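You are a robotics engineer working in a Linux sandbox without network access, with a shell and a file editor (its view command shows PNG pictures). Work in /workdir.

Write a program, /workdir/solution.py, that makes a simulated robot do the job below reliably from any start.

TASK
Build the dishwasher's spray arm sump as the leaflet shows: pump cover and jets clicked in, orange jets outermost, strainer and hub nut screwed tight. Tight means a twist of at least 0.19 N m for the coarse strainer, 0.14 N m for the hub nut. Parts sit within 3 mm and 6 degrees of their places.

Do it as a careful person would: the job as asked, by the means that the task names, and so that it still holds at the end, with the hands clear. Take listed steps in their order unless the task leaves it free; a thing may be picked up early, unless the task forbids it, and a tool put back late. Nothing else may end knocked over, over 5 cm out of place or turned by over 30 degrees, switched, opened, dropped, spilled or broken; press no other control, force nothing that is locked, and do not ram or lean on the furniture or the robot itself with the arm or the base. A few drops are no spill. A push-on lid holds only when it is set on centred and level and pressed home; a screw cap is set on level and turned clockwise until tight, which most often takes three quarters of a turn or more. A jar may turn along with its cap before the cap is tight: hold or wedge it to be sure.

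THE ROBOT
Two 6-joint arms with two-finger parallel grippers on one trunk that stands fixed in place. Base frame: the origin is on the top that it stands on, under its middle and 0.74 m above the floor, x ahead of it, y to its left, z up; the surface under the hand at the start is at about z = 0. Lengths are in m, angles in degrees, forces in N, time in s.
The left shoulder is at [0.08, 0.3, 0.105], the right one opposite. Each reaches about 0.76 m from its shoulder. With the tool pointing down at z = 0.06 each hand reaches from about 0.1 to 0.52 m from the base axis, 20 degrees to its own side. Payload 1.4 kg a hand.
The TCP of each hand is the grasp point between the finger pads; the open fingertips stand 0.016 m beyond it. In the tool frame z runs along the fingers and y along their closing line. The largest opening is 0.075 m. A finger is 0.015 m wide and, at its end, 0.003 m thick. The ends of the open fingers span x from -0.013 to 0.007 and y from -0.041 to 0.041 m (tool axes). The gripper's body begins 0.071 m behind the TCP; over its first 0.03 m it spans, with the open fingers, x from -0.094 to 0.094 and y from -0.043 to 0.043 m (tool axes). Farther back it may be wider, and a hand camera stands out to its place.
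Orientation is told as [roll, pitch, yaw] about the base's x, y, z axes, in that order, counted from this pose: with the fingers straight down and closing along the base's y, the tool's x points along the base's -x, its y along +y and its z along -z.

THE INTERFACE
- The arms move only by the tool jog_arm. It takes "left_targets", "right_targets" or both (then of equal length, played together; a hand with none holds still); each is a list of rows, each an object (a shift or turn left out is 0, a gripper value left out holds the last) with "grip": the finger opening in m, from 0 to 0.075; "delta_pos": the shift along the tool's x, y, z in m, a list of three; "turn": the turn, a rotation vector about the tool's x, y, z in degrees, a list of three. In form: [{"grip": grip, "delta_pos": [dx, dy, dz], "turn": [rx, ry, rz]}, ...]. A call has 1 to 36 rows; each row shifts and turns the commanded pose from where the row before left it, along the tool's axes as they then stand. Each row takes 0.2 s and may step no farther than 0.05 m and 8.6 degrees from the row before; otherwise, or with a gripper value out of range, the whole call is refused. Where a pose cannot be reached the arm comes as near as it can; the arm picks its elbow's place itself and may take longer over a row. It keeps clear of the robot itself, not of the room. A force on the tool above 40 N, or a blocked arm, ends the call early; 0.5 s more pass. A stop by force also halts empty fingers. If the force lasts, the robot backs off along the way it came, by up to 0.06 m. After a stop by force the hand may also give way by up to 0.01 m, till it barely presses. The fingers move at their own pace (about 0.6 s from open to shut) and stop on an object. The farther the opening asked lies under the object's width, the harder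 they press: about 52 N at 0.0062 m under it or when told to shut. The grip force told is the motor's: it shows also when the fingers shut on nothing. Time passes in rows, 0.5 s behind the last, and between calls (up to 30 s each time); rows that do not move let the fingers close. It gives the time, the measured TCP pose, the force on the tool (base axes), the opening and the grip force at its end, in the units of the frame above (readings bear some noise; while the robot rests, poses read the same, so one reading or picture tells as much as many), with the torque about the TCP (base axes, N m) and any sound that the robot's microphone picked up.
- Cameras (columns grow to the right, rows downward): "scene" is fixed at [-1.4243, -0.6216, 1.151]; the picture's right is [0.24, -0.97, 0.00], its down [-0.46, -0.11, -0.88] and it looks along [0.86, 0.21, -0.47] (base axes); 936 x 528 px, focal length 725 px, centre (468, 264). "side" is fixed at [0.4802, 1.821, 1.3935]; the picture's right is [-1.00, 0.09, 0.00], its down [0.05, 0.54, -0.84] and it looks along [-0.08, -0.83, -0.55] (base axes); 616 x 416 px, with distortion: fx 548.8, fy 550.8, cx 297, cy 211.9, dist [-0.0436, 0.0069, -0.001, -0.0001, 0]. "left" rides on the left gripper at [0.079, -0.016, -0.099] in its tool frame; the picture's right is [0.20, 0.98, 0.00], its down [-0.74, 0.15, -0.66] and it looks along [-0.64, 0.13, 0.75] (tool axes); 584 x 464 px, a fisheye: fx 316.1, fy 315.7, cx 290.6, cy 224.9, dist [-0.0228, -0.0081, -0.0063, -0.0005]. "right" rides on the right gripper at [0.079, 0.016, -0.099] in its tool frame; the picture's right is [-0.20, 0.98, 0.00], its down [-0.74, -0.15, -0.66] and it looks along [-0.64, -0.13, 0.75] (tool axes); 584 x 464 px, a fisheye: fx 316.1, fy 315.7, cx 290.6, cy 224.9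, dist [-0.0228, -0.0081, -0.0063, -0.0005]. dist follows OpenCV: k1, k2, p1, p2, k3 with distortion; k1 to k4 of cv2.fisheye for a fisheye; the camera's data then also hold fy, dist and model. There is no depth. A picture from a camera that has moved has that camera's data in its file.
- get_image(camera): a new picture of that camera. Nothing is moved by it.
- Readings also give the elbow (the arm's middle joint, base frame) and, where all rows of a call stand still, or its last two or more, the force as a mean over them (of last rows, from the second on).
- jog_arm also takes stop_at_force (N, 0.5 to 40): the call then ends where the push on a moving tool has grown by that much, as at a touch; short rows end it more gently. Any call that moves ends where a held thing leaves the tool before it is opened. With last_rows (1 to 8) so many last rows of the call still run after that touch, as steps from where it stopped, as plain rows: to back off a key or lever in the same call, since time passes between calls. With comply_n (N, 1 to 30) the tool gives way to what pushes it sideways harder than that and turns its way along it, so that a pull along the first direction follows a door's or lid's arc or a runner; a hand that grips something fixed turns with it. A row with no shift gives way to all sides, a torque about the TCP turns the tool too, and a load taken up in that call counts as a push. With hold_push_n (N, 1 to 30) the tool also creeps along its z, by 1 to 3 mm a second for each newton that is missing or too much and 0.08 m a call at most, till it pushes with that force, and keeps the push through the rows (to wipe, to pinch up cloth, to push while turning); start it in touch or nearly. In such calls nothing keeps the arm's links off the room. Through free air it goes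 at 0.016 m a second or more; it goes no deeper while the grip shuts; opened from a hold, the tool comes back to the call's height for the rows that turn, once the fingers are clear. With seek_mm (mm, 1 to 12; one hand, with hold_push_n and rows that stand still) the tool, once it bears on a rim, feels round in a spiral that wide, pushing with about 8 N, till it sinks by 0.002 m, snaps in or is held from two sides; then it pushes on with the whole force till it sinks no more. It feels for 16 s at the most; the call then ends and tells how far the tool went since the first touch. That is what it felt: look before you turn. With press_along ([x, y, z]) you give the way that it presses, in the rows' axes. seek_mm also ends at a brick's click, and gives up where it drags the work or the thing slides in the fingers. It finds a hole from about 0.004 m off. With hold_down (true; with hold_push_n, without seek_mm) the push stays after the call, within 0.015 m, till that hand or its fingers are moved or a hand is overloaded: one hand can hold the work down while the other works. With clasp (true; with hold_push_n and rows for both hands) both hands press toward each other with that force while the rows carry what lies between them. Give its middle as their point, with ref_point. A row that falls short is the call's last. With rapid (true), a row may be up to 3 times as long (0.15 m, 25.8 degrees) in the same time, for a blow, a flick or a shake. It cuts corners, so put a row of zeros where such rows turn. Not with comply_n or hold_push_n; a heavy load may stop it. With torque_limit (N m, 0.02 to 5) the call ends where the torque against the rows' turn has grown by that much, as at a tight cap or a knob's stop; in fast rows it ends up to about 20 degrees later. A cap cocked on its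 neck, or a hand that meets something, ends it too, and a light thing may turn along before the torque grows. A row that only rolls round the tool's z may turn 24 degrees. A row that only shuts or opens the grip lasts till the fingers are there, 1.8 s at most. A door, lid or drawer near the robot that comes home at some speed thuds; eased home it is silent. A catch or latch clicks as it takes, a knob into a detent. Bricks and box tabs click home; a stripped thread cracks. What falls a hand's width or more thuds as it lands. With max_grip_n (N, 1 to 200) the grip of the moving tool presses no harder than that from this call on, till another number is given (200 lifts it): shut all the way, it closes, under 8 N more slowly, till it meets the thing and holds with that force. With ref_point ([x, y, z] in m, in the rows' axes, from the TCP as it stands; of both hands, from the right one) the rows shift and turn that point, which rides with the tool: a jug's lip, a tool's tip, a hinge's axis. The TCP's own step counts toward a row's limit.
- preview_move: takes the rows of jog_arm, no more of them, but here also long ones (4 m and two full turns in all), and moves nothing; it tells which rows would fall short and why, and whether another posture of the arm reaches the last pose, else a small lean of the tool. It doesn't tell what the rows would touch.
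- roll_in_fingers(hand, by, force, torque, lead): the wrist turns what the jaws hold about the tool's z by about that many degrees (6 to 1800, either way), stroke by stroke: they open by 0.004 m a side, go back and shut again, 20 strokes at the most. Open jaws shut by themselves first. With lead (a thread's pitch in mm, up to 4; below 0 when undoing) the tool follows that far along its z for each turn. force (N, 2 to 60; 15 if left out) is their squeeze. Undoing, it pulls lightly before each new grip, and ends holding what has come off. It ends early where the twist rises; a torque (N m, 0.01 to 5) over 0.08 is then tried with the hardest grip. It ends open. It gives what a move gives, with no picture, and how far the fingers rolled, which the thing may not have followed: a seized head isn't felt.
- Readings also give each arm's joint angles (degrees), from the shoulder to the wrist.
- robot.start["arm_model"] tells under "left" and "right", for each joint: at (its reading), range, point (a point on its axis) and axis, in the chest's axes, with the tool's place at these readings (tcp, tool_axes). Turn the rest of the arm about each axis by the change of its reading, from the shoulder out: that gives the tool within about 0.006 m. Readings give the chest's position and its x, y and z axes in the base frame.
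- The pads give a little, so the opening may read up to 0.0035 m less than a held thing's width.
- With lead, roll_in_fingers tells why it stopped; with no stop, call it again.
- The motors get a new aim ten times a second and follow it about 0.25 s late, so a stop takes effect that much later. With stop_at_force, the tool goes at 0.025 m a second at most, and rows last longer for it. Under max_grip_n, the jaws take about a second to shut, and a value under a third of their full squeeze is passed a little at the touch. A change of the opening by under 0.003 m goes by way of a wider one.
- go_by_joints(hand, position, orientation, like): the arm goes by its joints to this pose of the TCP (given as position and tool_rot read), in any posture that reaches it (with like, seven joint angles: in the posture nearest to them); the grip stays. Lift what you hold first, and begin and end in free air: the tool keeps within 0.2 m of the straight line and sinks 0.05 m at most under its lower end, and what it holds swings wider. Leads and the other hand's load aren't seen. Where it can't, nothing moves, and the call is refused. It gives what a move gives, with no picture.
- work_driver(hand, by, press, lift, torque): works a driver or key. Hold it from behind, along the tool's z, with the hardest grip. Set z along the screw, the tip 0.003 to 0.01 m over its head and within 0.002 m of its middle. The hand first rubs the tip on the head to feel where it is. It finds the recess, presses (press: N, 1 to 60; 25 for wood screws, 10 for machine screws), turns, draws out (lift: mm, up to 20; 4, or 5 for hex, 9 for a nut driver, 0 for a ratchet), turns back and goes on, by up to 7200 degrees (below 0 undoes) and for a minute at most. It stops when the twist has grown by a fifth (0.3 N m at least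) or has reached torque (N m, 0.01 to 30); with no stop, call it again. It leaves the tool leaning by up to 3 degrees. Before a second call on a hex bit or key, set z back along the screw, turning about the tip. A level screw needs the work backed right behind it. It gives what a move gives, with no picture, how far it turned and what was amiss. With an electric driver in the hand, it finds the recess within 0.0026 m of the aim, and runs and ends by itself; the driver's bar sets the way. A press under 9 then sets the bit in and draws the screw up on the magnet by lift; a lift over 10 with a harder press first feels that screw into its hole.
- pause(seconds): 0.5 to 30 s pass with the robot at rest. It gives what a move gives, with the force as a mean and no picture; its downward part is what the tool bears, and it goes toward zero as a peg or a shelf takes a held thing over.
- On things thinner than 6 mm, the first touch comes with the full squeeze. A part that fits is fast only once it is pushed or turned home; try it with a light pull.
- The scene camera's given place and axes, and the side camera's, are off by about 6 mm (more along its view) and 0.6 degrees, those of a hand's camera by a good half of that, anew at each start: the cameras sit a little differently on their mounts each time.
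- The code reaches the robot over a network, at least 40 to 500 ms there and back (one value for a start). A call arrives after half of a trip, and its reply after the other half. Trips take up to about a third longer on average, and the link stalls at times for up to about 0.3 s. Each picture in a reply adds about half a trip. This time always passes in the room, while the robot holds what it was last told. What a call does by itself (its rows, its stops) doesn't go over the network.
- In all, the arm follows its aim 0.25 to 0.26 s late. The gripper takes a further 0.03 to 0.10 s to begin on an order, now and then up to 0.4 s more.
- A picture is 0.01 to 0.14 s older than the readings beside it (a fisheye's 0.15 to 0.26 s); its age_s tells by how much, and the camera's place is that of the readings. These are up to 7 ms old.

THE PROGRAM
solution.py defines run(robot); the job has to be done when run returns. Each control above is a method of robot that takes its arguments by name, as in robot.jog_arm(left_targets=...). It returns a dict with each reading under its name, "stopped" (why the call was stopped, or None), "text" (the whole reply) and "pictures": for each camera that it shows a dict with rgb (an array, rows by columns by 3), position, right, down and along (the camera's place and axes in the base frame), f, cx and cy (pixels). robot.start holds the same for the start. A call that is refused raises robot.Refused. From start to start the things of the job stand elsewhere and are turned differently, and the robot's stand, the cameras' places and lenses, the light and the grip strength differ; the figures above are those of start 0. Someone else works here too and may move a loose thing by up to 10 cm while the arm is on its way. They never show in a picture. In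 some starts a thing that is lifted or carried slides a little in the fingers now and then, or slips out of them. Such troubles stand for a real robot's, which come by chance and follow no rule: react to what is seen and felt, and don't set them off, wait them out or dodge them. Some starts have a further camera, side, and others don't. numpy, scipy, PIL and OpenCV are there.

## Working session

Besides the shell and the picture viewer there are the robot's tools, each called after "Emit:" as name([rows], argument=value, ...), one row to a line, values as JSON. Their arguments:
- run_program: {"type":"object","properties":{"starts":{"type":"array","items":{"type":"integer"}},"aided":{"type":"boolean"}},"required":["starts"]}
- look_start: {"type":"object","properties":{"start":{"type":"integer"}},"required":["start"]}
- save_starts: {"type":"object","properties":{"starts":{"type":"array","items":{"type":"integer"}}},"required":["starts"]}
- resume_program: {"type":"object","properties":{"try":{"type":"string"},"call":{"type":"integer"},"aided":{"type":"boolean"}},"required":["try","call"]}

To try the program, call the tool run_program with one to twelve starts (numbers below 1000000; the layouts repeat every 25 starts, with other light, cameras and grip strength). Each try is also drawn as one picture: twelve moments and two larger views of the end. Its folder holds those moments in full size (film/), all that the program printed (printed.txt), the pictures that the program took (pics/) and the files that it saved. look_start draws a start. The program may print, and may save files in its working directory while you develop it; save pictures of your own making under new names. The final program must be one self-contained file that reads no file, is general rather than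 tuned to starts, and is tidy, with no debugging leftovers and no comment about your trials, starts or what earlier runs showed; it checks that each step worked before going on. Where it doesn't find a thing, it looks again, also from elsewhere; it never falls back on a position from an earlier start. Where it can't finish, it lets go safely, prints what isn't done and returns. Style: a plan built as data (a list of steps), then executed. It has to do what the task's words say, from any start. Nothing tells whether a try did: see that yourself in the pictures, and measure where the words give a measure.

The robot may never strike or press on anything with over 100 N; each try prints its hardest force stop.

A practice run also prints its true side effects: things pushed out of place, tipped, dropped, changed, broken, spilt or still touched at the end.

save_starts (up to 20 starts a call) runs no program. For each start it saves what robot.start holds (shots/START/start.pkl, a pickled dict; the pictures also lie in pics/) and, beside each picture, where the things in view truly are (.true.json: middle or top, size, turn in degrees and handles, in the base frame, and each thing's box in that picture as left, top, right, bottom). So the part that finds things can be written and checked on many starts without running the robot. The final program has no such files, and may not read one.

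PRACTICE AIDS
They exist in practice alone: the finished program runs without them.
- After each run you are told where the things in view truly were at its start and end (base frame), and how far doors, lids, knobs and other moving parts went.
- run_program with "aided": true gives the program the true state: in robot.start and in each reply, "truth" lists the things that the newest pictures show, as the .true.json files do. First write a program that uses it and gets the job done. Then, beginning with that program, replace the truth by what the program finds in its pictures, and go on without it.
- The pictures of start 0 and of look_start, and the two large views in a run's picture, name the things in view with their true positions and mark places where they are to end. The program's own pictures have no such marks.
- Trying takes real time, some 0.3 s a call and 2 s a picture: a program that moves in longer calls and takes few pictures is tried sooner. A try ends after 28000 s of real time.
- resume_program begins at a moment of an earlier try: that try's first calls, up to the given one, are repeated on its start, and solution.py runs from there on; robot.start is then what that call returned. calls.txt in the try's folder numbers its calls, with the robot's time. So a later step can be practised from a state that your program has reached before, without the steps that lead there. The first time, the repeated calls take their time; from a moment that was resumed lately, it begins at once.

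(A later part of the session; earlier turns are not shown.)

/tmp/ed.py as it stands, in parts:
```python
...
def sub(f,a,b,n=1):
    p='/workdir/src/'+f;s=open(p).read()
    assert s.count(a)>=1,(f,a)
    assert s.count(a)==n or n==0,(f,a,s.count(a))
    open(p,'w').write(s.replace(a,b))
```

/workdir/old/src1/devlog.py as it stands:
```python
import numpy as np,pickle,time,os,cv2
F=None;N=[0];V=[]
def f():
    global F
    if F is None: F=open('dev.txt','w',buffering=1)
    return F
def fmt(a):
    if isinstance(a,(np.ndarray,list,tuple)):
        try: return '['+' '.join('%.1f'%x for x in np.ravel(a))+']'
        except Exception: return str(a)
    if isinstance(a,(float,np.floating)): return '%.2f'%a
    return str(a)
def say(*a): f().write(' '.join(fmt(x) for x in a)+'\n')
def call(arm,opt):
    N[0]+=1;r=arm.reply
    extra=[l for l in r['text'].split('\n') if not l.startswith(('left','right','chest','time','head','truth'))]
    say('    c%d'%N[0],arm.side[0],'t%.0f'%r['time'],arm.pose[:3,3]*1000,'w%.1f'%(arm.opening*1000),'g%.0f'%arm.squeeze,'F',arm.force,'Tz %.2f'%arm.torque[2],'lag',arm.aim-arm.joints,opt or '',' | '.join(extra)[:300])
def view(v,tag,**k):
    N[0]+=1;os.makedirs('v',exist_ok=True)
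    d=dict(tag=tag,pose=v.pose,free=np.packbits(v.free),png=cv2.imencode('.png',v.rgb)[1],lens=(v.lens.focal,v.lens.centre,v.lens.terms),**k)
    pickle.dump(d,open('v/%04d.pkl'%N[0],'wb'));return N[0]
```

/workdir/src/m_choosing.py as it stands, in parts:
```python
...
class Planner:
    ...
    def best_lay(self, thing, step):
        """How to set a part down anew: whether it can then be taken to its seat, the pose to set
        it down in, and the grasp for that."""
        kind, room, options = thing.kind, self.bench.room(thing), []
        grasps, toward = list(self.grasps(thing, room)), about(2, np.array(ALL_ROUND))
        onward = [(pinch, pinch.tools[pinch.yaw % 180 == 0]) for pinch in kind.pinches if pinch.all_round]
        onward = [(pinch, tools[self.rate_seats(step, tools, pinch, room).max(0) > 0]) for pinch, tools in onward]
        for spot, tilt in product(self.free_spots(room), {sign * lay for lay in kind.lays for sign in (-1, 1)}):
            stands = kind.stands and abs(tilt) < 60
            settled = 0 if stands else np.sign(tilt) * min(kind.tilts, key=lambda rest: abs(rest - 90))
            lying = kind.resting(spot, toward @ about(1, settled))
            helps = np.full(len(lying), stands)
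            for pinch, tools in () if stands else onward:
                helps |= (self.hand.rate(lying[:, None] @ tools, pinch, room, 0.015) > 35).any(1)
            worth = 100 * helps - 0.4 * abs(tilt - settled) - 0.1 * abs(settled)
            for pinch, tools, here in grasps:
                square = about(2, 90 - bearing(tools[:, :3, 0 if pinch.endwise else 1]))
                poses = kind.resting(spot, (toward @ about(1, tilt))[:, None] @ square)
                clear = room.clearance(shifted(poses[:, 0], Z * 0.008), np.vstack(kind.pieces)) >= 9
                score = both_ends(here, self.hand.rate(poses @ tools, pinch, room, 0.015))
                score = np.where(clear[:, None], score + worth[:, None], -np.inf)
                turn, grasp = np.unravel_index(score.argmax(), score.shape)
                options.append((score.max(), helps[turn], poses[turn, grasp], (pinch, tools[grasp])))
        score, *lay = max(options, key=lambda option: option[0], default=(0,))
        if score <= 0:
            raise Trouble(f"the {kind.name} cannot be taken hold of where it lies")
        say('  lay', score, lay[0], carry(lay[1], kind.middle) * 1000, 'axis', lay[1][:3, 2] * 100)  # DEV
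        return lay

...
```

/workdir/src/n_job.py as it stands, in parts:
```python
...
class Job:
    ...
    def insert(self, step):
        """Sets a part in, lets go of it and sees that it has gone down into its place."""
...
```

```bash
cd /workdir && cat src/f_arm.py src/i_kinds.py
```

```text
from h_room import *  # DEV
from e_chain import *  # DEV
import devlog  # DEV


SLACK = 5


class Trouble(Exception):
    """A step has not worked."""


class Drift:
    """A Kalman filter for how far the hand truly lies from where its motors read it.

    The error is a twist, made up of the arm's mounting and, for each joint, an offset, a wave over
    its travel, a sag, its backlash and a remainder that is forgotten as the joint moves on.
    """

    MOUNTING = [0.008, 0.012, 0.003, *np.radians([0.4, 0.4, 1.5])]
    PER_JOINT = np.radians([1.2, 0.7, 0.7, 0.5, 0.1, 0.22])

    def __init__(self, chain, joints):
        self.chain, self.joints, self.play = chain, joints, np.zeros(6)
        spread = np.append(self.MOUNTING, np.repeat(self.PER_JOINT, 6))
        self.state, self.covariance = np.zeros(len(spread)), np.diag(spread ** 2)
        self.state[-12:-6] = np.radians([-0.12, 0, 0, -0.08, -0.12, -0.08])

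    def effects(self, joints, play):
        pose, points, axes = self.chain.posture(joints)
        twists = np.hstack([np.cross(points, axes), axes]).T
        lever = np.cross(points[4] - points, -Z)
        angles = np.radians(joints)
        terms = (1, np.sin(angles), np.cos(angles), (lever * axes).sum(1) / 0.3, play, 1)
        return np.hstack([np.eye(6)] + [twists * term for term in terms])

    def error(self, joints, play=None):
        return screw(self.effects(joints, self.play if play is None else play) @ self.state)

    def ways(self):
        effects = self.effects(self.joints, self.play)
        floor = freedom(self.chain.pose(self.joints)[:3, 3], 0.0007, 0.15)
        return np.linalg.cholesky(effects @ self.covariance @ effects.T + floor.T @ floor).T

    def moved(self, joints):
        change, self.joints = joints - self.joints, joints
        self.play = np.clip(self.play + change / 0.15, -1, 1)
        kept = np.ones(len(self.state))
        kept[-6:] = np.exp(-(np.abs(change) + 0.3 * np.abs(change).max() + 0.2) / 20)
        self.state *= kept
        self.covariance *= np.outer(kept, kept)
        self.covariance += np.diag(1 - kept ** 2) * self.PER_JOINT[-1] ** 2

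    def shaken(self, by):
        """A push may have shifted the board, which all is measured from."""
        self.covariance[:6, :6] += np.diag(np.array([by, by, 0, 0, 0, by]) ** 2)

    def observe(self, error, ways):
        ways = np.vstack([ways, freedom(self.chain.pose(self.joints)[:3, 3], 0.0003, 0.08)])
        effects = self.effects(self.joints, self.play)
        spread = effects @ self.covariance @ effects.T + ways.T @ ways
        gain = np.linalg.solve(spread, effects @ self.covariance).T
        self.state += gain @ (twist_of(error) - effects @ self.state)
        self.covariance -= gain @ spread @ gain.T
        self.covariance = (self.covariance + self.covariance.T) / 2


class Arm:
    """Moves one arm to true poses, making up for its joints' friction and its readings' error."""

    ROW_SHIFT, ROW_TURN, ROWS = 0.048, 8.4, 36
    GIVE = np.degrees(1 / np.array([80, 80, 80, 10, 10, 10]))

    def __init__(self, robot, side):
        self.robot, self.side = robot, side
        self.chain = Chain(robot.start["arm_model"][side], robot.start["chest position"])
        self.drift = Drift(self.chain, self.chain.home)
        self.snaps, self.cramped = 0, False
        self.read(robot.start)
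        self.lost_aim()
        self.friction = np.array([0.45, 1.0, 0.9, 0.9, 0.7, 1.0])
        self.given_mount = inverse(self.chain.pose(self.joints)) @ camera_pose(robot.start["pictures"][side])
        self.mount = self.given_mount

    # -- what the arm knows about itself

    def read(self, reply):
        self.note(tool_reading(reply, self.side))
        self.opening = reply[self.side + "_gripper_width"]
        self.force = np.array(reply.get(self.side + "_mean force", reply[self.side + "_contact_force"]))
        self.torque = np.array(reply[self.side + "_wrist_torque"])
        self.reply = reply
        self.listen(reply)

    def listen(self, reply):
        """Counts the parts that have snapped in, less those that have popped out again."""
        heard = reply.get("text", "").partition("heard:")[2].partition("\n")[0]
        self.snaps += heard.count("snap") - heard.count("pop")

    def note(self, read_pose):
        self.joints = self.chain.solve(read_pose)
        self.drift.moved(self.joints)
        self.reckon()

    def reckon(self):
        self.pose = self.drift.error(self.joints) @ self.chain.pose(self.joints)

    def correct(self, true_pose, ways):
        self.drift.observe(true_pose @ inverse(self.chain.pose(self.joints)), ways)
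        self.reckon()

    def solve(self, goal):
        """The joint readings at which the hand truly is at the goal."""
        joints = self.chain.solve(goal)
        for _ in range(3):
            joints = self.chain.solve(inverse(self.drift.error(joints)) @ goal)
        return joints

    def points(self, opening=None):
        return hand_points(self.side, round((self.opening if opening is None else opening) / MM))

    def picture(self):
        """A new view in the tool's frame, with the gripper masked."""
        reply = self.robot.get_image(camera=self.side)
        self.truth = reply.get("truth")  # DEV
        view = View(reply["pictures"][self.side])
        self.listen(reply)
        self.note(view.pose @ inverse(self.given_mount))
        view.pose = self.mount
        view.free = view.beside(gripper_pieces(round(self.opening / MM)))
        return view

    def find_mount(self, picture):
        """Finds how the camera sits on the hand, from the fingers' outline."""
        view = View(picture)
        view.pose = self.given_mount
        match = search(view, finger_shape(self.opening), np.eye(4), freedom(view.eye, 0.004, 0.3))
        if match.support > 0.55:
            self.mount = inverse(match.pose) @ self.given_mount
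        return match.support > 0.55

    # -- moving

    def send(self, aims, grip=None, rest=0, **options):
        """Commands a run of joint aims, at least one row for each. Tells if nothing stopped it."""
        rows, pose = [], self.chain.pose(self.aim)
        for aim in aims:
            start, end = pose, self.chain.pose(aim)
            distance, angle = gap(start, end)
            count = int(max(distance / self.ROW_SHIFT, angle / self.ROW_TURN)) + 1
            for index in range(count):
                before, pose = pose, between(start, end, (index + 1) / count)
                step = inverse(before) @ pose
                rows.append({"delta_pos": step[:3, 3].tolist(), "turn": spin_of(step).tolist()})
            self.aim = aim
        rows += [{} for _ in range(rest)]
        if grip is not None:
            rows[0]["grip"] = float(np.clip(grip, 0, OPEN))
        for first in range(0, len(rows), self.ROWS):
            targets = {self.side + "_targets": rows[first:first + self.ROWS]}
            self.read(self.robot.jog_arm(**targets, **options))
            devlog.call(self, options)  # DEV
            self.cramped = "would meet the robot's body" in self.reply["text"]
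            if self.reply["stopped"] or self.cramped:
                self.lost_aim()
                return False
        return True

    def lost_aim(self):
        """After the robot has moved by itself, the command is best taken to be the reading."""
        self.aim, self.way = self.joints.copy(), np.zeros(6)

    def drive(self, targets, grip=None, rest=1, free=True, **options):
        """Leads the joints through targets, each pulled ahead by as much as its friction takes.

        A joint that turns back is pulled by a little less, so that it rather stops short. In free
        air, where a joint comes to rest tells how far ahead of it the command truly is.
        """
        first, edge = self.joints, self.aim - self.joints
        aims, anchor, aim, way = [], first, self.aim, self.way
        for joints in self.chain.clip(targets):
            moving = np.abs(joints - anchor) > 0.05
            way, anchor = np.where(moving, np.sign(joints - anchor), way), np.where(moving, joints, anchor)
            aim = np.where(moving, joints + way * self.friction * np.where(way == self.way, 1, 0.75), aim)
            aims.append(aim)
        turned, self.way = way * self.way < 0, way
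        if not self.send(aims, grip, rest, **options):
            return False
        if free and not self.strained():
            moved, lag, led = self.joints - first, self.aim - self.joints, anchor != first
            taken = (lag - edge) * way / 2
            learn = turned & ((moved * way > 0.04) | (taken > self.friction)) & (np.abs(anchor - first).max() < 15)
            self.friction = np.clip(self.friction + 0.3 * (taken - self.friction) * learn, 0.2, 1.6)
            strayed = ~led & (np.abs(moved) > 0.2)
            self.way = np.where(strayed, np.sign(moved), way)
            lag = np.where(led | strayed, self.way * (self.friction - 0.15 * (np.abs(moved) < 0.04)), lag)
            self.aim = self.joints + np.clip(lag, -self.friction, self.friction)
        return True

    def strained(self):
        """Tells if the force is more than the joints' friction can account for."""
        return np.linalg.norm(self.force) > 16

    def follow(self, poses, **options):
        targets = self.chain.clip(np.array([self.solve(pose) for pose in poses]))
        for joints, pose in zip(targets, poses):
            if gap(self.drift.error(joints) @ self.chain.pose(joints), pose)[0] > 0.025:
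                raise Trouble("the arm cannot reach that far")
        return self.drive(targets, **options)

    def miss(self, goal, point, within):
        """How far a point of the hand and its turn are from the goal, in shares of what may be."""
        error = np.append(carry(goal, point) - carry(self.pose, point), spin_of(goal @ inverse(self.pose)))
        return error / np.repeat(within, (2, 1, 2, 1))

    def nudge(self, goal, point, within, **options):
        """A short move by the few joints that are surest to get a point of the hand to the goal."""
        _, points, axes = self.chain.posture(self.joints)
        shifts = np.cross(axes, carry(self.pose, point) - points) * np.radians(1)
        effects = np.hstack([shifts, axes]) / np.repeat(within, (2, 1, 2, 1))
        miss, choices = self.miss(goal, point, within), []
        for used in np.array(list(product((0, 1), repeat=6))[1:]):
            slopes = effects * used[:, None]
            change = np.linalg.solve(slopes @ slopes.T + 0.01 * np.eye(6), slopes @ miss)
            doubt = self.friction * np.where(change * self.way > 0, 0.12, 0.4)
            cost = ((miss - change @ slopes) ** 2).sum() + ((slopes * doubt[:, None]) ** 2).sum()
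            spare = self.chain.within(self.joints + change)
            if spare > 1.5:
                choices.append((cost + max(0, 8 - spare) ** 2 / 4, change))
        _, change = min(choices, key=lambda choice: choice[0], default=(0, np.zeros(6)))
        count = int(np.linalg.norm(change @ shifts) / 0.002) + 1
        return self.drive(np.linspace(self.joints, self.joints + change, count + 1)[1:], **options)

    def lean_on(self, point, force):
        """Pulls each joint as far past its aim as a force through this point bends it."""
        _, points, axes = self.chain.posture(self.joints)
        bent = (np.cross(point - points, force) * axes).sum(1) * self.GIVE
        return self.send(np.linspace(self.aim, self.aim + bent, 7)[1:], rest=2)

    def ease(self, keep=0):
        """Takes the aim back toward where the joints stand, so that the hand presses on nothing.
        It may keep a share of the pull that friction takes, to be sure not to pull the other way."""
        lag = np.clip(self.aim - self.joints, -keep * self.friction, keep * self.friction)
        self.send(np.linspace(self.aim, self.joints + lag, 3)[1:])
        self.way = np.zeros(6)

    def grip(self, opening, force=200):
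        self.send([], opening, rest=1, max_grip_n=force)

    def ladder(self, pose, top=0.3):
        """Poses a centimetre apart straight above this one, leaning or edging outward where they must."""
        tip, outward = carry(pose, Z * TIP), heading(self.chain.solve(pose)[0])
        leaning = np.array([turn_about(tip, np.cross(outward, Z) * lean) @ pose for lean in range(0, 70, 2)])
        rungs, wanted = [pose], min(SLACK, self.chain.slack(pose))
        for _ in np.arange(0.01, top - tip[2], 0.01):
            for edge in (0, 0.005, 0.01, 0.016):
                higher = shifted(leaning, Z * 0.01 + outward * edge)
                fits = self.chain.slack(higher) >= wanted
                if fits.any():
                    break
            else:
                break
            leaning = higher[fits.argmax():]
            rungs.append(leaning[0])
        return np.array(rungs)

    def sweep(self, start, end, step, turn):
        """The poses after the start when all joints go evenly to the end. By the wall the arm
        swings away before it stretches."""
        stations, joints = [self.chain.solve(start), self.chain.solve(end)], []
        room = self.chain.off_wall(self.chain.posture(np.linspace(*stations, 9))[1])
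        if room.min() < min(0.01, room[0], room[-1]):
            nearer, farther = sorted(stations, key=lambda station: station[0])
            stations.insert(1, np.append(farther[0], nearer[1:]))
        for first, last in zip(stations, stations[1:]):
            poses = self.chain.pose(np.linspace(first, last, 9))
            distance, angle = np.max([gap(*pair) for pair in zip(poses, poses[1:])], axis=0) * 8
            joints += [*np.linspace(first, last, int(max(distance / step, angle / turn)) + 2)[1:]]
        return self.chain.pose(np.array(joints))

    def overhead(self, joints):
        """The way straight up and then across to a posture high above all things."""
        up = self.ladder(self.pose, 0.23)
        return [*up[:0:-3][::-1], *self.sweep(up[-1], self.chain.pose(np.array(joints, float)), 0.04, 7)]

    def route(self, goal, room, points):
        """The lowest way up, across and down to the goal that keeps the points clear, or None."""
        ladders = [self.ladder(self.pose), self.ladder(goal)]
        tips = [carry(ladder, Z[None] * TIP)[:, 0, 2] for ladder in ladders]
        for wanted, height in product((20, 13, 6), np.arange(0, 0.31, 0.01)):
            up, down = (ladder[:np.searchsorted(tip, height) + 1] for ladder, tip in zip(ladders, tips))
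            if room.clearance(np.array([up[-1], down[-1]]), points).min() < wanted:
                continue
            if room.clearance(self.sweep(up[-1], down[-1], 0.012, 3), points).min() >= wanted:
                across = self.sweep(up[-1], down[-1], 0.035, 7)
                return [*up[:0:-3][::-1], up[-1], *across, down[-1], *down[:-1:2][::-1]]
        return None


def straight(start, goal, step):
    distance, angle = gap(start, goal)
    count = int(max(distance / step, angle / 6)) + 1
    return [between(start, goal, (index + 1) / count) for index in range(count)]
from g_parts import *  # DEV
from f_arm import *  # DEV


# ---------------------------------------------------------------- kinds of things, and the plan

ALL_ROUND, ANY_LEAN = range(0, 360, 15), range(-180, 180, 5)


class Pinch:
    """A place to hold a part by, in mm: the point between the pads, the width there, and how far the
    fingertips pass it. The yaws and leans of the hand are those that the part's own body allows.
    The cost tells how much it is shunned. An endwise pinch shuts along the axis of a lying part."""

    def __init__(self, centre, width, depth, yaws=ALL_ROUND, leans=ANY_LEAN, cost=0, endwise=False):
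        self.centre, self.width, self.cost = np.array(centre) * MM, width * MM, cost
        self.opening, self.slack = min(OPEN, 1.15 * self.width + 0.011), SLACK
        self.all_round, self.endwise = yaws is ALL_ROUND, endwise
        self.yaw, lean = np.array(list(product(yaws, leans))).T
        turns = about(0, 90 * endwise) @ about(2, self.yaw) @ FINGERS_DOWN @ about(1, -lean)
        self.tools = frame(self.centre, turns) @ frame(Z * (depth * MM - TIP))

    def narrow(self):
        """The same pinch for a tight spot: the jaws open less, and the arm comes nearer its limits."""
        twin = copy(self)
        twin.opening, twin.slack, twin.cost = self.width + 0.007, SLACK / 2, self.cost + 12
        return twin


@dataclass(eq=False)
class Kind:
    """Seen from above it is a patch of paint, of such half sizes and so high. It may come to rest
    at any of its tilts, and may be set down at any of its lays. The period is the turn about its
    own axis after which it looks the same, 0 if it is round. A snug thing, once placed, has no play."""
    name: str
    shape: Shape
    patch: tuple = ()
    pinches: tuple = ()
    squeeze: float = 30
    tilts: tuple = (0,)
    lays: tuple = (0,)
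    period: float = 0
    snug: bool = False

    def __post_init__(self):
        self.pieces = [np.vstack([piece, filled(piece, 0.012)]) for piece in self.shape.pieces()
                       if self.pinches]
        corners = np.vstack(self.shape.pieces())
        self.corners, self.height = corners, corners[:, 2].max()
        self.middle, self.stands = Z * self.height / 2, 0 in self.lays

    def resting(self, spot, turns):
        """The poses, so turned, in which its middle is above the spot and it reaches down to it."""
        drop = ((self.corners - self.middle) @ turns[..., 2, :, None]).min(-2)
        return frame(spot - turns @ self.middle - Z * drop, turns)


@dataclass(eq=False)
class Thing:
    kind: Kind
    pose: np.ndarray
    placed: bool = False

    @property
    def solid(self):
        return self.kind.shape, self.pose

    @property
    def middle(self):
        return carry(self.pose, self.kind.middle)

    def stand(self, axis, yaw):
        """Takes it to stand upright on an upright axis, as high as it was."""
        foot = np.append(axis[:2], self.middle[2]) - self.kind.middle
        self.pose = frame(foot, about(2, yaw))


TUB = Kind("tub", tub_shape(), (GREY, (80, 125), 55), period=360, snug=True)
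JIG, BEHIND = Kind("board", board_shape(), snug=True), Kind("back", behind_board_shape())
CUP = Kind("cup", cup_shape(), (GREY, (26,), 85))
BOTTLE = Kind("bottle", bottle_shape(), (BLACK, (12,), 108))
VALVE = Kind("check valve", valve_shape(), (RED, (10,), 20), [Pinch((0, 0, 22), 19.3, 3)], 20,
             (0, 90), (50, 70, 90), snug=True)
IMPELLER = Kind("impeller", impeller_shape(), (GREEN, (17,), 10), [
    Pinch((0, 0, 19.5), 14, 3, leans=range(-55, 96, 5)),
    Pinch((0, 0, 2), 34.5, 3, cost=8)], 20, (0, 35, 115, 180), (0, 15, 30, 45, 55, 115), snug=True)
COVER = Kind("pump cover", cover_shape(), (WHITE, (28,), 22), [Pinch((0, 0, 16), 55.2, 6)], 40,
             (0, 90, 180), (0, 20, 90, 105), snug=True)
SCREEN = Kind("steel screen", screen_shape(), (GREY, (119, 74), 8), [
    Pinch((13.2, -30.3, 16), 50, 6, (90, 270), range(-35, 41, 5)),
    Pinch((13.2, -30.3, 16), 10, 6, (0, 180), range(-35, 41, 5))], 200, period=360)
FILTER = Kind("fine filter", filter_shape(), (YELLOW, (29,), 55), [Pinch((0, 0, 55), 56.1, 4)], 45,
              (0, 90, 180), (0, 15, 90, 105))
STRAINER = Kind("coarse strainer", strainer_shape(), (BLACK, (28,), 35), [
    Pinch((0, 0, 54), 11.2, 5, (0, 180), range(-45, 66, 5)),
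    Pinch((0, 0, 54), 41.2, 5, (90, 270), range(-45, 66, 5)),
    Pinch((0, 0, 41.7), 55.4, 5),
    Pinch((0, 0, 30), 60.1, 6, (0, 180), cost=10, endwise=True)], 40, (0, 84), (0, 12, 84), 180)
WASHER = Kind("thrust washer", washer_shape(), (WHITE, (16,), 8), [Pinch((0, 0, 2), 32.2, 3)], 20)
SPRAY_ARM = Kind("spray arm", spray_arm_shape(), (WHITE, (148, 18), 14), [
    Pinch((x, 0, 10.5), width, 4, (0, 180), range(-40, 46, 5), abs(x) / 6)
    for x, width in ((0, 44.2), (-72, 37.4), (72, 37.4), (-112, 33), (112, 33))], 200, period=180)
POKE = Pinch((112, 0, 3), 0, 0, leans=range(-45, 46, 5))
NUT = Kind("hub nut", nut_shape(), (BLACK, (17,), 15), [Pinch((0, 0, 12), 32.2, 4)], 40,
           (0, 90, 180), (0, 20, 90, 105, 118))
BLUE_JET, ORANGE_JET = (Kind(name, jet_shape(paint), (paint, (8,), 21), [Pinch((0, 0, 16), 15.4, 3)], 40,
                             (0, 90), (50, 70, 90))
                        for name, paint in (("blue jet", BLUE), ("orange jet", ORANGE)))


@dataclass(eq=False)
class Step:
    """What is done with a part, and where its foot belongs, in mm in the frames of the things that
    it goes into. Heights are over that seat: at the gates the hand stops and looks, at the entry
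    the part meets its hole, which has so much play, at the rest it is let go, and under the depth
    it counts as in. The touch helps it past a rim, and the push clicks it home, both in N."""
    action: str
    kind: Kind
    seat: dict
    gates: tuple = ()
    entry: float = 0
    play: float = 1
    depth: float = 2.5
    yaws: tuple = ALL_ROUND
    rest: float = 0
    touch: float = 6
    push: float = 0
    torque: float = 0

    def __str__(self):
        return f"{self.action} the {self.kind.name}"

    @property
    def rise(self):
        return (self.gates[1] - self.rest) * MM

    def admits(self, off):
        """Tells if a part that is so many mm off its seat has gone in."""
        return np.hypot(*off[:2]) < 2.2 * self.play + 1 and -8 < off[2] < self.depth


def jet_steps(kind, hole):
    """A pair of jets, for which the spray arm must first lie about in line."""
    return [Step("align", SPRAY_ARM, HUB, yaws=(90,), play=7)] + [
        Step("click", kind, {SPRAY_ARM: (x, 0, 8.2)}, (32, 15), 8, 0.8, push=15) for x in (-hole, hole)]


HUB = {TUB: (*POST, SHOULDER + 5)}
PLAN = [
    Step("insert", VALVE, {TUB: (*VALVE_SEAT, 30.5)}, (38, 20), 13, 2),
    Step("insert", IMPELLER, {TUB: (*PUMP, 26)}, (38, 20), 14),
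    Step("click", COVER, {TUB: (*PUMP, 29)}, (44, 16), 7.5, push=18),
    Step("insert", SCREEN, {TUB: (0, 0, 68.7)}, (98, 52, 26), 6.5, 1.5, 3, yaws=(-90,)),
    Step("insert", FILTER, {TUB: (*WELL, 26), SCREEN: (-74, -10, -42.7)}, (72, 54), 46, 1.5, touch=4),
    Step("screw", STRAINER, {FILTER: (0, 0, 22)}, (64, 47), 40, 2, 14, rest=6, touch=5, torque=0.19),
    Step("insert", WASHER, {TUB: (*POST, SHOULDER + 1)}, (56, 40), 33, depth=7, rest=4),
    Step("insert", SPRAY_ARM, HUB, (52, 36), 29),
    Step("screw", NUT, {TUB: (*POST, 132)}, (36, 20), 12.8, depth=14, rest=12.3, torque=0.14),
    *jet_steps(BLUE_JET, JET_HOLES[0]),
    *jet_steps(BLUE_JET, JET_HOLES[1]),
    *jet_steps(ORANGE_JET, JET_HOLES[2]),
    Step("align", SPRAY_ARM, HUB, yaws=(90,), play=2.5),
]
```

```bash
cd /workdir && cat /tmp/ed.py; python3 - <<'E'
import sys; sys.path.insert(0,'/tmp')
from ed import sub
sub('m_choosing.py','worth = 100 * helps - 0.4 * abs(tilt - settled) - 0.1 * abs(settled)','worth = 100 * helps + 60 * stands - 0.4 * abs(tilt - settled) - 0.1 * abs(settled)')
E
timeout 550 dev/py plantest.py 38,42,45,26,29,33 2>&1 | cut -c1-220 | tail -60
```

```text
import re
def sub(f,a,b,n=1):
    p='/workdir/src/'+f;s=open(p).read()
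    assert s.count(a)>=1,(f,a)
    assert s.count(a)==n or n==0,(f,a,s.count(a))
    open(p,'w').write(s.replace(a,b))
38 coarse strainer ['axis [-0.  -1.   0.1]   lay 176.63 True [425.0 -427.5 44.3] axis [49.7 86.1 10.5] w55 pick z [ 0.1 -0.3 -0.9] put z [ 0.1  0.2 -1. ]', 'axis [0.5 0.9 0.1]   lay 237.08 True [317.5 55.0 48.1] axis [0.
38 hub nut ['axis [ 0.1  1.  -0. ]   lay 235.08 True [317.5 55.0 33.7] axis [33.0 -8.9 94.0] w32 pick z [-0.1 -0.5 -0.9] put z [ 0.6 -0.2 -0.8]'] then ['  option 32.20 164 92 56.88 56.88'] 1.0s
42 hub nut ['axis [-0.9  0.4  0. ]   lay 236.68 True [317.5 55.0 28.9] axis [0.0 0.0 100.0] w32 pick z [ 0.8 -0.1 -0.6] put z [ 0.6 -0.2 -0.8]'] then ['  option 32.20 164 92 56.88 56.88'] 1.4s
45 coarse strainer ['axis [ 0.  -1.   0.1]   lay 173.95 True [425.0 -427.5 44.3] axis [49.7 86.1 10.5] w55 pick z [-0.1 -0.5 -0.9] put z [ 0.2  0.4 -0.9]', 'axis [0.5 0.9 0.1]   lay 237.08 True [317.5 55.0 48.1] axis [0.
26 coarse strainer ['axis [ 0.1 -1.   0.1]   lay 151.93 True [130.0 -112.5 26.1] axis [49.7 -86.1 10.5] w60 pick z [ 0.3 -0.1 -0.9] put z [ 0.1 -0.1 -1. ]', 'axis [ 0.5 -0.9  0.1]   lay 240.58 True [130.0 -112.5 30.1] ax
26 hub nut ['axis [-0.  0. -1.]   lay 167.67 True [130.0 -112.5 16.0] axis [96.6 25.9 0.0] w32 pick z [ 0.7 -0.2 -0.7] put z [ 0.7  0.2 -0.7]', 'axis [1.  0.3 0. ]   lay 239.41 True [317.5 55.0 28.9] axis [0.0 0.0 100.0]
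29 coarse strainer ['axis [-0.  -1.   0.2]   lay 201.69 True [290.0 75.0 51.8] axis [20.8 0.0 97.8] w55 pick z [ 0.7 -0.  -0.7] put z [ 0.9 -0.  -0.4]'] then ['  option 11.20 12 11 57.28 57.28', '  option 55.40 167 144 5
33 impeller ['axis [ 0.1 -0.9 -0.5]   lay 205.82 True [317.5 55.0 38.9] axis [81.9 0.0 57.4] w34 pick z [ 0.2  0.2 -0.9] put z [ 0.8 -0.  -0.6]'] then ['  option 14.00 171 154 57.82 57.82'] 0.7s
```

```bash
cd /workdir && dev/tp 018 | cut -c1-260 | head -80; cat dev/ar; cat dev/lg
```

```text
018_start151: ivalve: iimpeller:t77 [the impeller is not where it was ] iimpeller1:t83 ccover:t163 iscreen:t206 ifilter:t264 sstrainer:t312 [the coarse strainer cannot be set in as it is held ] sstrainer1:t366 iwasher:t575 iarm:t626 snut:t666 [there is no clea
018_start154: ivalve: iimpeller:t88 ccover:t150 iscreen:t210 ifilter:t274 sstrainer:t328 [the coarse strainer cannot be set in as it is held ] sstrainer1:t426 iwasher:t639 iarm:t699 snut:t750 aarm:t1180 cjet:t1206 cjet:t1274 aarm:t1325 cjet:t1330 cjet:t1388 aa
018_start158: ivalve: iimpeller:t76 [the impeller cannot be turned the right way up ] iimpeller1:t211 ccover:t362 [the pump cover is not where it was ] ccover1:t369 iscreen:t455 ifilter:t504 sstrainer:t558 iwasher:t708 iarm:t754 snut:t798 aarm:t1223 cjet:t1245
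018_start159: ivalve: iimpeller:t75 ccover:t113 iscreen:t160 ifilter:t212 sstrainer:t331 iwasher:t465 iarm:t524 [the spray arm is not where it was ] iarm1:t531 snut:t619 aarm:t1006 cjet:t1031 cjet:t1070 aarm:t1117 cjet:t1122 cjet:t1156 aarm:t1213 cjet:t1219 cj
018_start160: ivalve: [the check valve does not go in ] ivalve1:t203 iimpeller:t232 ccover:t311 iscreen:t374 ifilter:t434 [the fine filter is not where it was ] ifilter1:t441 [no fine filter is to be seen ] ifilter2:t495 sstrainer:t614 [the coarse strainer can
018_start163: ivalve: iimpeller:t87 ccover:t139 iscreen:t185 ifilter:t248 sstrainer:t314 [the coarse strainer is not where it was ] sstrainer1:t422 [the coarse strainer is not seen on its thread ] sstrainer2:t448 [the coarse strainer is not seen on its thread 
018_start164: ivalve: iimpeller:t96 ccover:t231 iscreen:t288 ifilter:t350 sstrainer:t404 iwasher:t548 iarm:t613 snut:t664 aarm:t1110 cjet:t1138 cjet:t1228 aarm:t1279 cjet:t1283 cjet:t1325 aarm:t1372 cjet:t1376 cjet:t1422 aarm:t1466 END t1493 cpu 88.11
018_start166: ivalve: iimpeller:t119 ccover:t200 iscreen:t242 ifilter:t288 sstrainer:t334 iwasher:t464 iarm:t513 snut:t561 aarm:t942 cjet:t967 cjet:t1008 aarm:t1050 cjet:t1054 cjet:t1091 [the blue jet does not go in ] cjet1:t1206 [the blue jet does not go in ]
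018_start167: ivalve: iimpeller:t88 ccover:t147 iscreen:t213 ifilter:t265 sstrainer:t326 iwasher:t463 [the arm cannot reach that far ] iwasher1:t486 iarm:t558 snut:t641 aarm:t1119 cjet:t1125 cjet:t1167 aarm:t1210 cjet:t1234 cjet:t1279 aarm:t1325 cjet:t1331 cje
018_start168: ivalve: iimpeller:t93 ccover:t137 [the fine filter has been moved ] ccover1:t186 [the fine filter has been moved ] ccover2:t198 [the fine filter has been moved ] ccover3:t260 iscreen:t351 ifilter:t443 sstrainer:t500 iwasher:t647 iarm:t715 snut:t7
018_start170: ivalve: iimpeller:t84 ccover:t127 iscreen:t179 ifilter:t232 sstrainer:t290 [the fingers do not get round the coarse strainer ] sstrainer1:t368 [the coarse strainer cannot be set in as it is held ] sstrainer2:t450 [the coarse strainer does not go 
018_start172: ivalve: iimpeller:t95 ccover:t140 iscreen:t227 ifilter:t288 sstrainer:t341 [the jaws have not shut on the coarse strainer ] sstrainer1:t360 [the coarse strainer cannot be taken hold of where it lies ] sstrainer2:t386 [the coarse strainer cannot b
#!/bin/bash
# ar run nth-trouble before after : log around a trouble
f=$(ls -d /workdir/runs/$1*)/dev.txt; n=$(grep -n "TROUBLE" $f | sed -n "${2}p" | cut -d: -f1)
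sed -n "$((n-$3 > 0 ? n-$3 : 1)),$((n+$4))p" $f | grep -vE "${X:-^  miss|spot |  tilt |confirm |option}" | sed -E 's/hardest press[^|]*(\| stops so far: [0-9]+)?//; s/ lag \[[^]]*\]//; s/ T\[[^]]*\]//; s/ resid \[[^]]*\]//; s/ way \[.*//; s/\.0([] ])/\1/g; s/  */ /g; s/the commanded pose is now the measured one//' | cut -c1-${W:-190}
#!/bin/bash
# lg run from-pattern [to-pattern] : compact log; M=1 keeps miss lines and plain calls
awk -v a="$2" -v b="${3:-@@@@}" '$0~b&&on&&NR>s{print;exit} $0~a&&!on{on=1;s=NR} on' /workdir/runs/$1*/dev.txt | sed -E 's/hardest press[^|]*(\| stops so far: [0-9]+)?//' | if [ -z "$M" ]; then grep -vE "^    c[0-9]+ .*lag \[[^]]*\] *$|^  option|^  miss|spot |  tilt |confirm "; else cat; fi | sed -e 's/ resid \[[^]]*\]//' -e 's/ lag \[[^]]*\]//' -e 's/ T\[[^]]*\]//' -e 's/ way \[.*//' -e 's/\.0\([] ]\)/\1/g' -e 's/  */ /g' | cut -c1-${W:-200}
```

```bash
cd /workdir && grep -n "=====\|TROUBLE\|heard\|snap\|pop" runs/018_start166/dev.txt | sed -E 's/hardest press[^|]*(\| stops so far: [0-9]+)?//; s/\.0([] ])/\1/g; s/  */ /g' | cut -c1-230 | tail -42; cat src/devlog.py
```

```text
1:===== insert check valve 0
215:===== insert impeller 0
357:===== click pump cover 0
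406: c152 r t237 [430.8 -227.5 51.5] w53.9 g38 F [5.4 -0.6 3.2] T[-0.01 0.31 -0.01] lag [0.2 0.5 1.1 0.1 -0.3 0.8] heard: snap
414:===== insert steel screen 0
479:===== insert fine filter 0
555:===== screw coarse strainer 0
713:===== insert thrust washer 0
789:===== insert spray arm 0
871:===== screw hub nut 0
1211:===== align spray arm 0
1230:===== click blue jet 0
1280: c593 r t1003 [454.2 -210.1 150.6] w14.3 g35 F [5.1 0.2 6] T[0.05 0.03 -0.07] lag [0.2 1 1.3 0.9 0.8 0.8] heard: snap
1286:===== click blue jet 0
1350: c625 r t1044 [453.6 -105.6 147.5] w14.7 g36 F [5.2 4.1 8.1] T[-0.13 0.04 -0.06] lag [-0.2 1.4 1.5 1.9 0.7 0.5] heard: snap
1356:===== align spray arm 0
1361:===== click blue jet 0
1407: c653 r t1085 [458.3 -250.2 146.8] w14.5 g36 F [-2.5 -1.1 4.2] T[0.12 -0.06 -0.02] lag [0.2 2.5 1.8 0.7 0.8 0.6] heard: snap
1413:===== click blue jet 0
1579:TROUBLE the blue jet does not go in 
1580:===== click blue jet 1
1670: c786 r t1285 [452.6 -67 145.1] w14.3 g36 F [-3.3 -1.3 3.8] T[-0.05 -0.10 0.01] lag [0 2.9 0.2 2.4 -0.6 -0.6] heard: snap
1671: c787 r t1286 [452.3 -67.3 145] w14.3 g36 F [-3.9 -1.7 1.3] T[0.02 -0.01 0.04] lag [-0 1.3 0.1 0.9 -0.5 -0.5] heard: pop
1672: c788 r t1288 [452.6 -68.1 142.1] w14.3 g35 F [-3.8 -1.4 14.2] T[-0.11 -0.12 0.08] lag [-0.1 5.4 3.4 3.7 -1.1 -0.5] heard: snap
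1673: c789 r t1289 [452.2 -68.3 143.4] w14.3 g36 F [0.5 1.9 7.3] T[-0.06 -0.01 0.01] lag [-0 1.6 0.7 1.3 -0.6 -0.5] heard: pop
1676: c792 r t1295 [451.7 -70.4 135.9] w14.7 g35 F [-2.5 0.7 23.4] T[-0.19 -0.21 -0.01] lag [-0.1 8.1 4.9 5.9 -1.6 -0.2] heard: snap
1677: c793 r t1296 [453.6 -69.2 142.3] w14.8 g35 F [5.5 4 10.5] T[-0.09 0.02 0.00] lag [0 2.1 1.1 1.5 -0.5 -0.2] heard: pop
1756:TROUBLE the blue jet does not go in 
1757:===== click blue jet 2
1823: c858 r t1379 [451.5 -64.4 144] w14.8 g36 F [-4.9 -4.2 4.2] T[-0.01 0.00 0.06] lag [0 2.9 2.1 2 0.1 -0.8] heard: snap
1825: c860 r t1381 [452.2 -64 146.2] w14.8 g36 F [-4.7 -5 -0.8] T[-0.04 0.00 0.04] lag [-0 1.1 1.1 0.4 0.3 -0.5] heard: pop
1869: c881 r t1408 [452.7 -63.8 145.6] w14.8 g35 F [0.1 -0.1 6.6] T[-0.12 -0.02 0.02] lag [-0.4 2.8 1.6 2.2 1.4 -1.1] heard: snap
1877:===== align spray arm 0
1902:===== click orange jet 0
1958: c930 r t1470 [463.5 -290.9 145.2] w14.5 g37 F [1.9 -1.2 8.2] T[0.17 0.03 -0.04] lag [0.2 2.6 1.6 0.6 0.6 0.6] heard: snap
1964:===== click orange jet 0
2016: c959 r t1509 [447.7 -25.4 144.4] w14.6 g36 F [3.3 3.8 4.5] T[-0.06 -0.08 -0.09] lag [-0.1 0.6 1.7 1.7 1.3 0.9] heard: snap
2022:===== align spray arm 0
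import numpy as np,pickle,time,os,cv2
cv2.setNumThreads(1)
F=None;N=[0];V=[]
def f():
    global F
    if F is None: F=open('dev.txt','w',buffering=1)
    return F
def fmt(a):
    if isinstance(a,(np.ndarray,list,tuple)):
        try: return '['+' '.join('%.1f'%x for x in np.ravel(a))+']'
        except Exception: return str(a)
    if isinstance(a,(float,np.floating)): return '%.2f'%a
    return str(a)
def say(*a): f().write(' '.join(fmt(x) for x in a)+'\n')
def call(arm,opt):
    N[0]+=1;r=arm.reply
    extra=[l for l in r['text'].split('\n') if not l.startswith(("hardest","stops so far",'left','right_','right joints','chest','time','head','truth'))]
    say('    c%d'%N[0],arm.side[0],'t%.0f'%r['time'],arm.pose[:3,3]*1000,'w%.1f'%(arm.opening*1000),'g%.0f'%r[arm.side+'_grip_force'],'F',arm.force,'T[%.2f %.2f %.2f]'%tuple(arm.torque),'lag',arm.aim-arm.joints,{k:v for k,v in opt.items() if k!='press_along'} or '',' | '.join(extra)[:300])
def view(v,bench,match=None,**k):
    N[0]+=1;os.makedirs('v',exist_ok=True);a=bench.arm
    for t in (a.truth if isinstance(getattr(a,'truth',None),list) else []): ALL[t['name'],tuple(np.round(t['centre'],2)) if 'jet' in t['name'] else 0]=t
    d=dict(pose=v.pose,free=np.packbits(v.free),png=cv2.imencode('.png',v.rgb)[1],lens=(v.lens.focal,v.lens.centre,v.lens.terms),tool=a.pose,opening=a.opening,mount=a.mount,joints=a.joints,truth=getattr(a,'truth',None),
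      things=[(t.kind.name,t.pose,t.placed) for t in bench.things],held=bench.things.index(bench.held) if bench.held else None,hold=bench.hold,ways=a.drift.ways(),drift=(a.drift.state,a.drift.covariance,a.drift.play),**k)
    pickle.dump(d,open('v/%04d.pkl'%N[0],'wb'));return N[0]
ALL={}
def truth(arm,thing,old=False):
    T=getattr(arm,'truth',None)
    if old: T=list(ALL.values())
    if not thing or not isinstance(T,list): return ''
    key=thing.kind.name.split()[-1];c=[t for t in T if key in t['name']]
    if not c: return ''
    t=min(c,key=lambda t:np.linalg.norm(t['centre']-thing.middle))
    return 'TRUE %s tilt %s yaw %s err %s'%(fmt(np.array(t['centre'])*1000),t['tilt'],t['yaw'],fmt((thing.middle-t['centre'])*1000))
```

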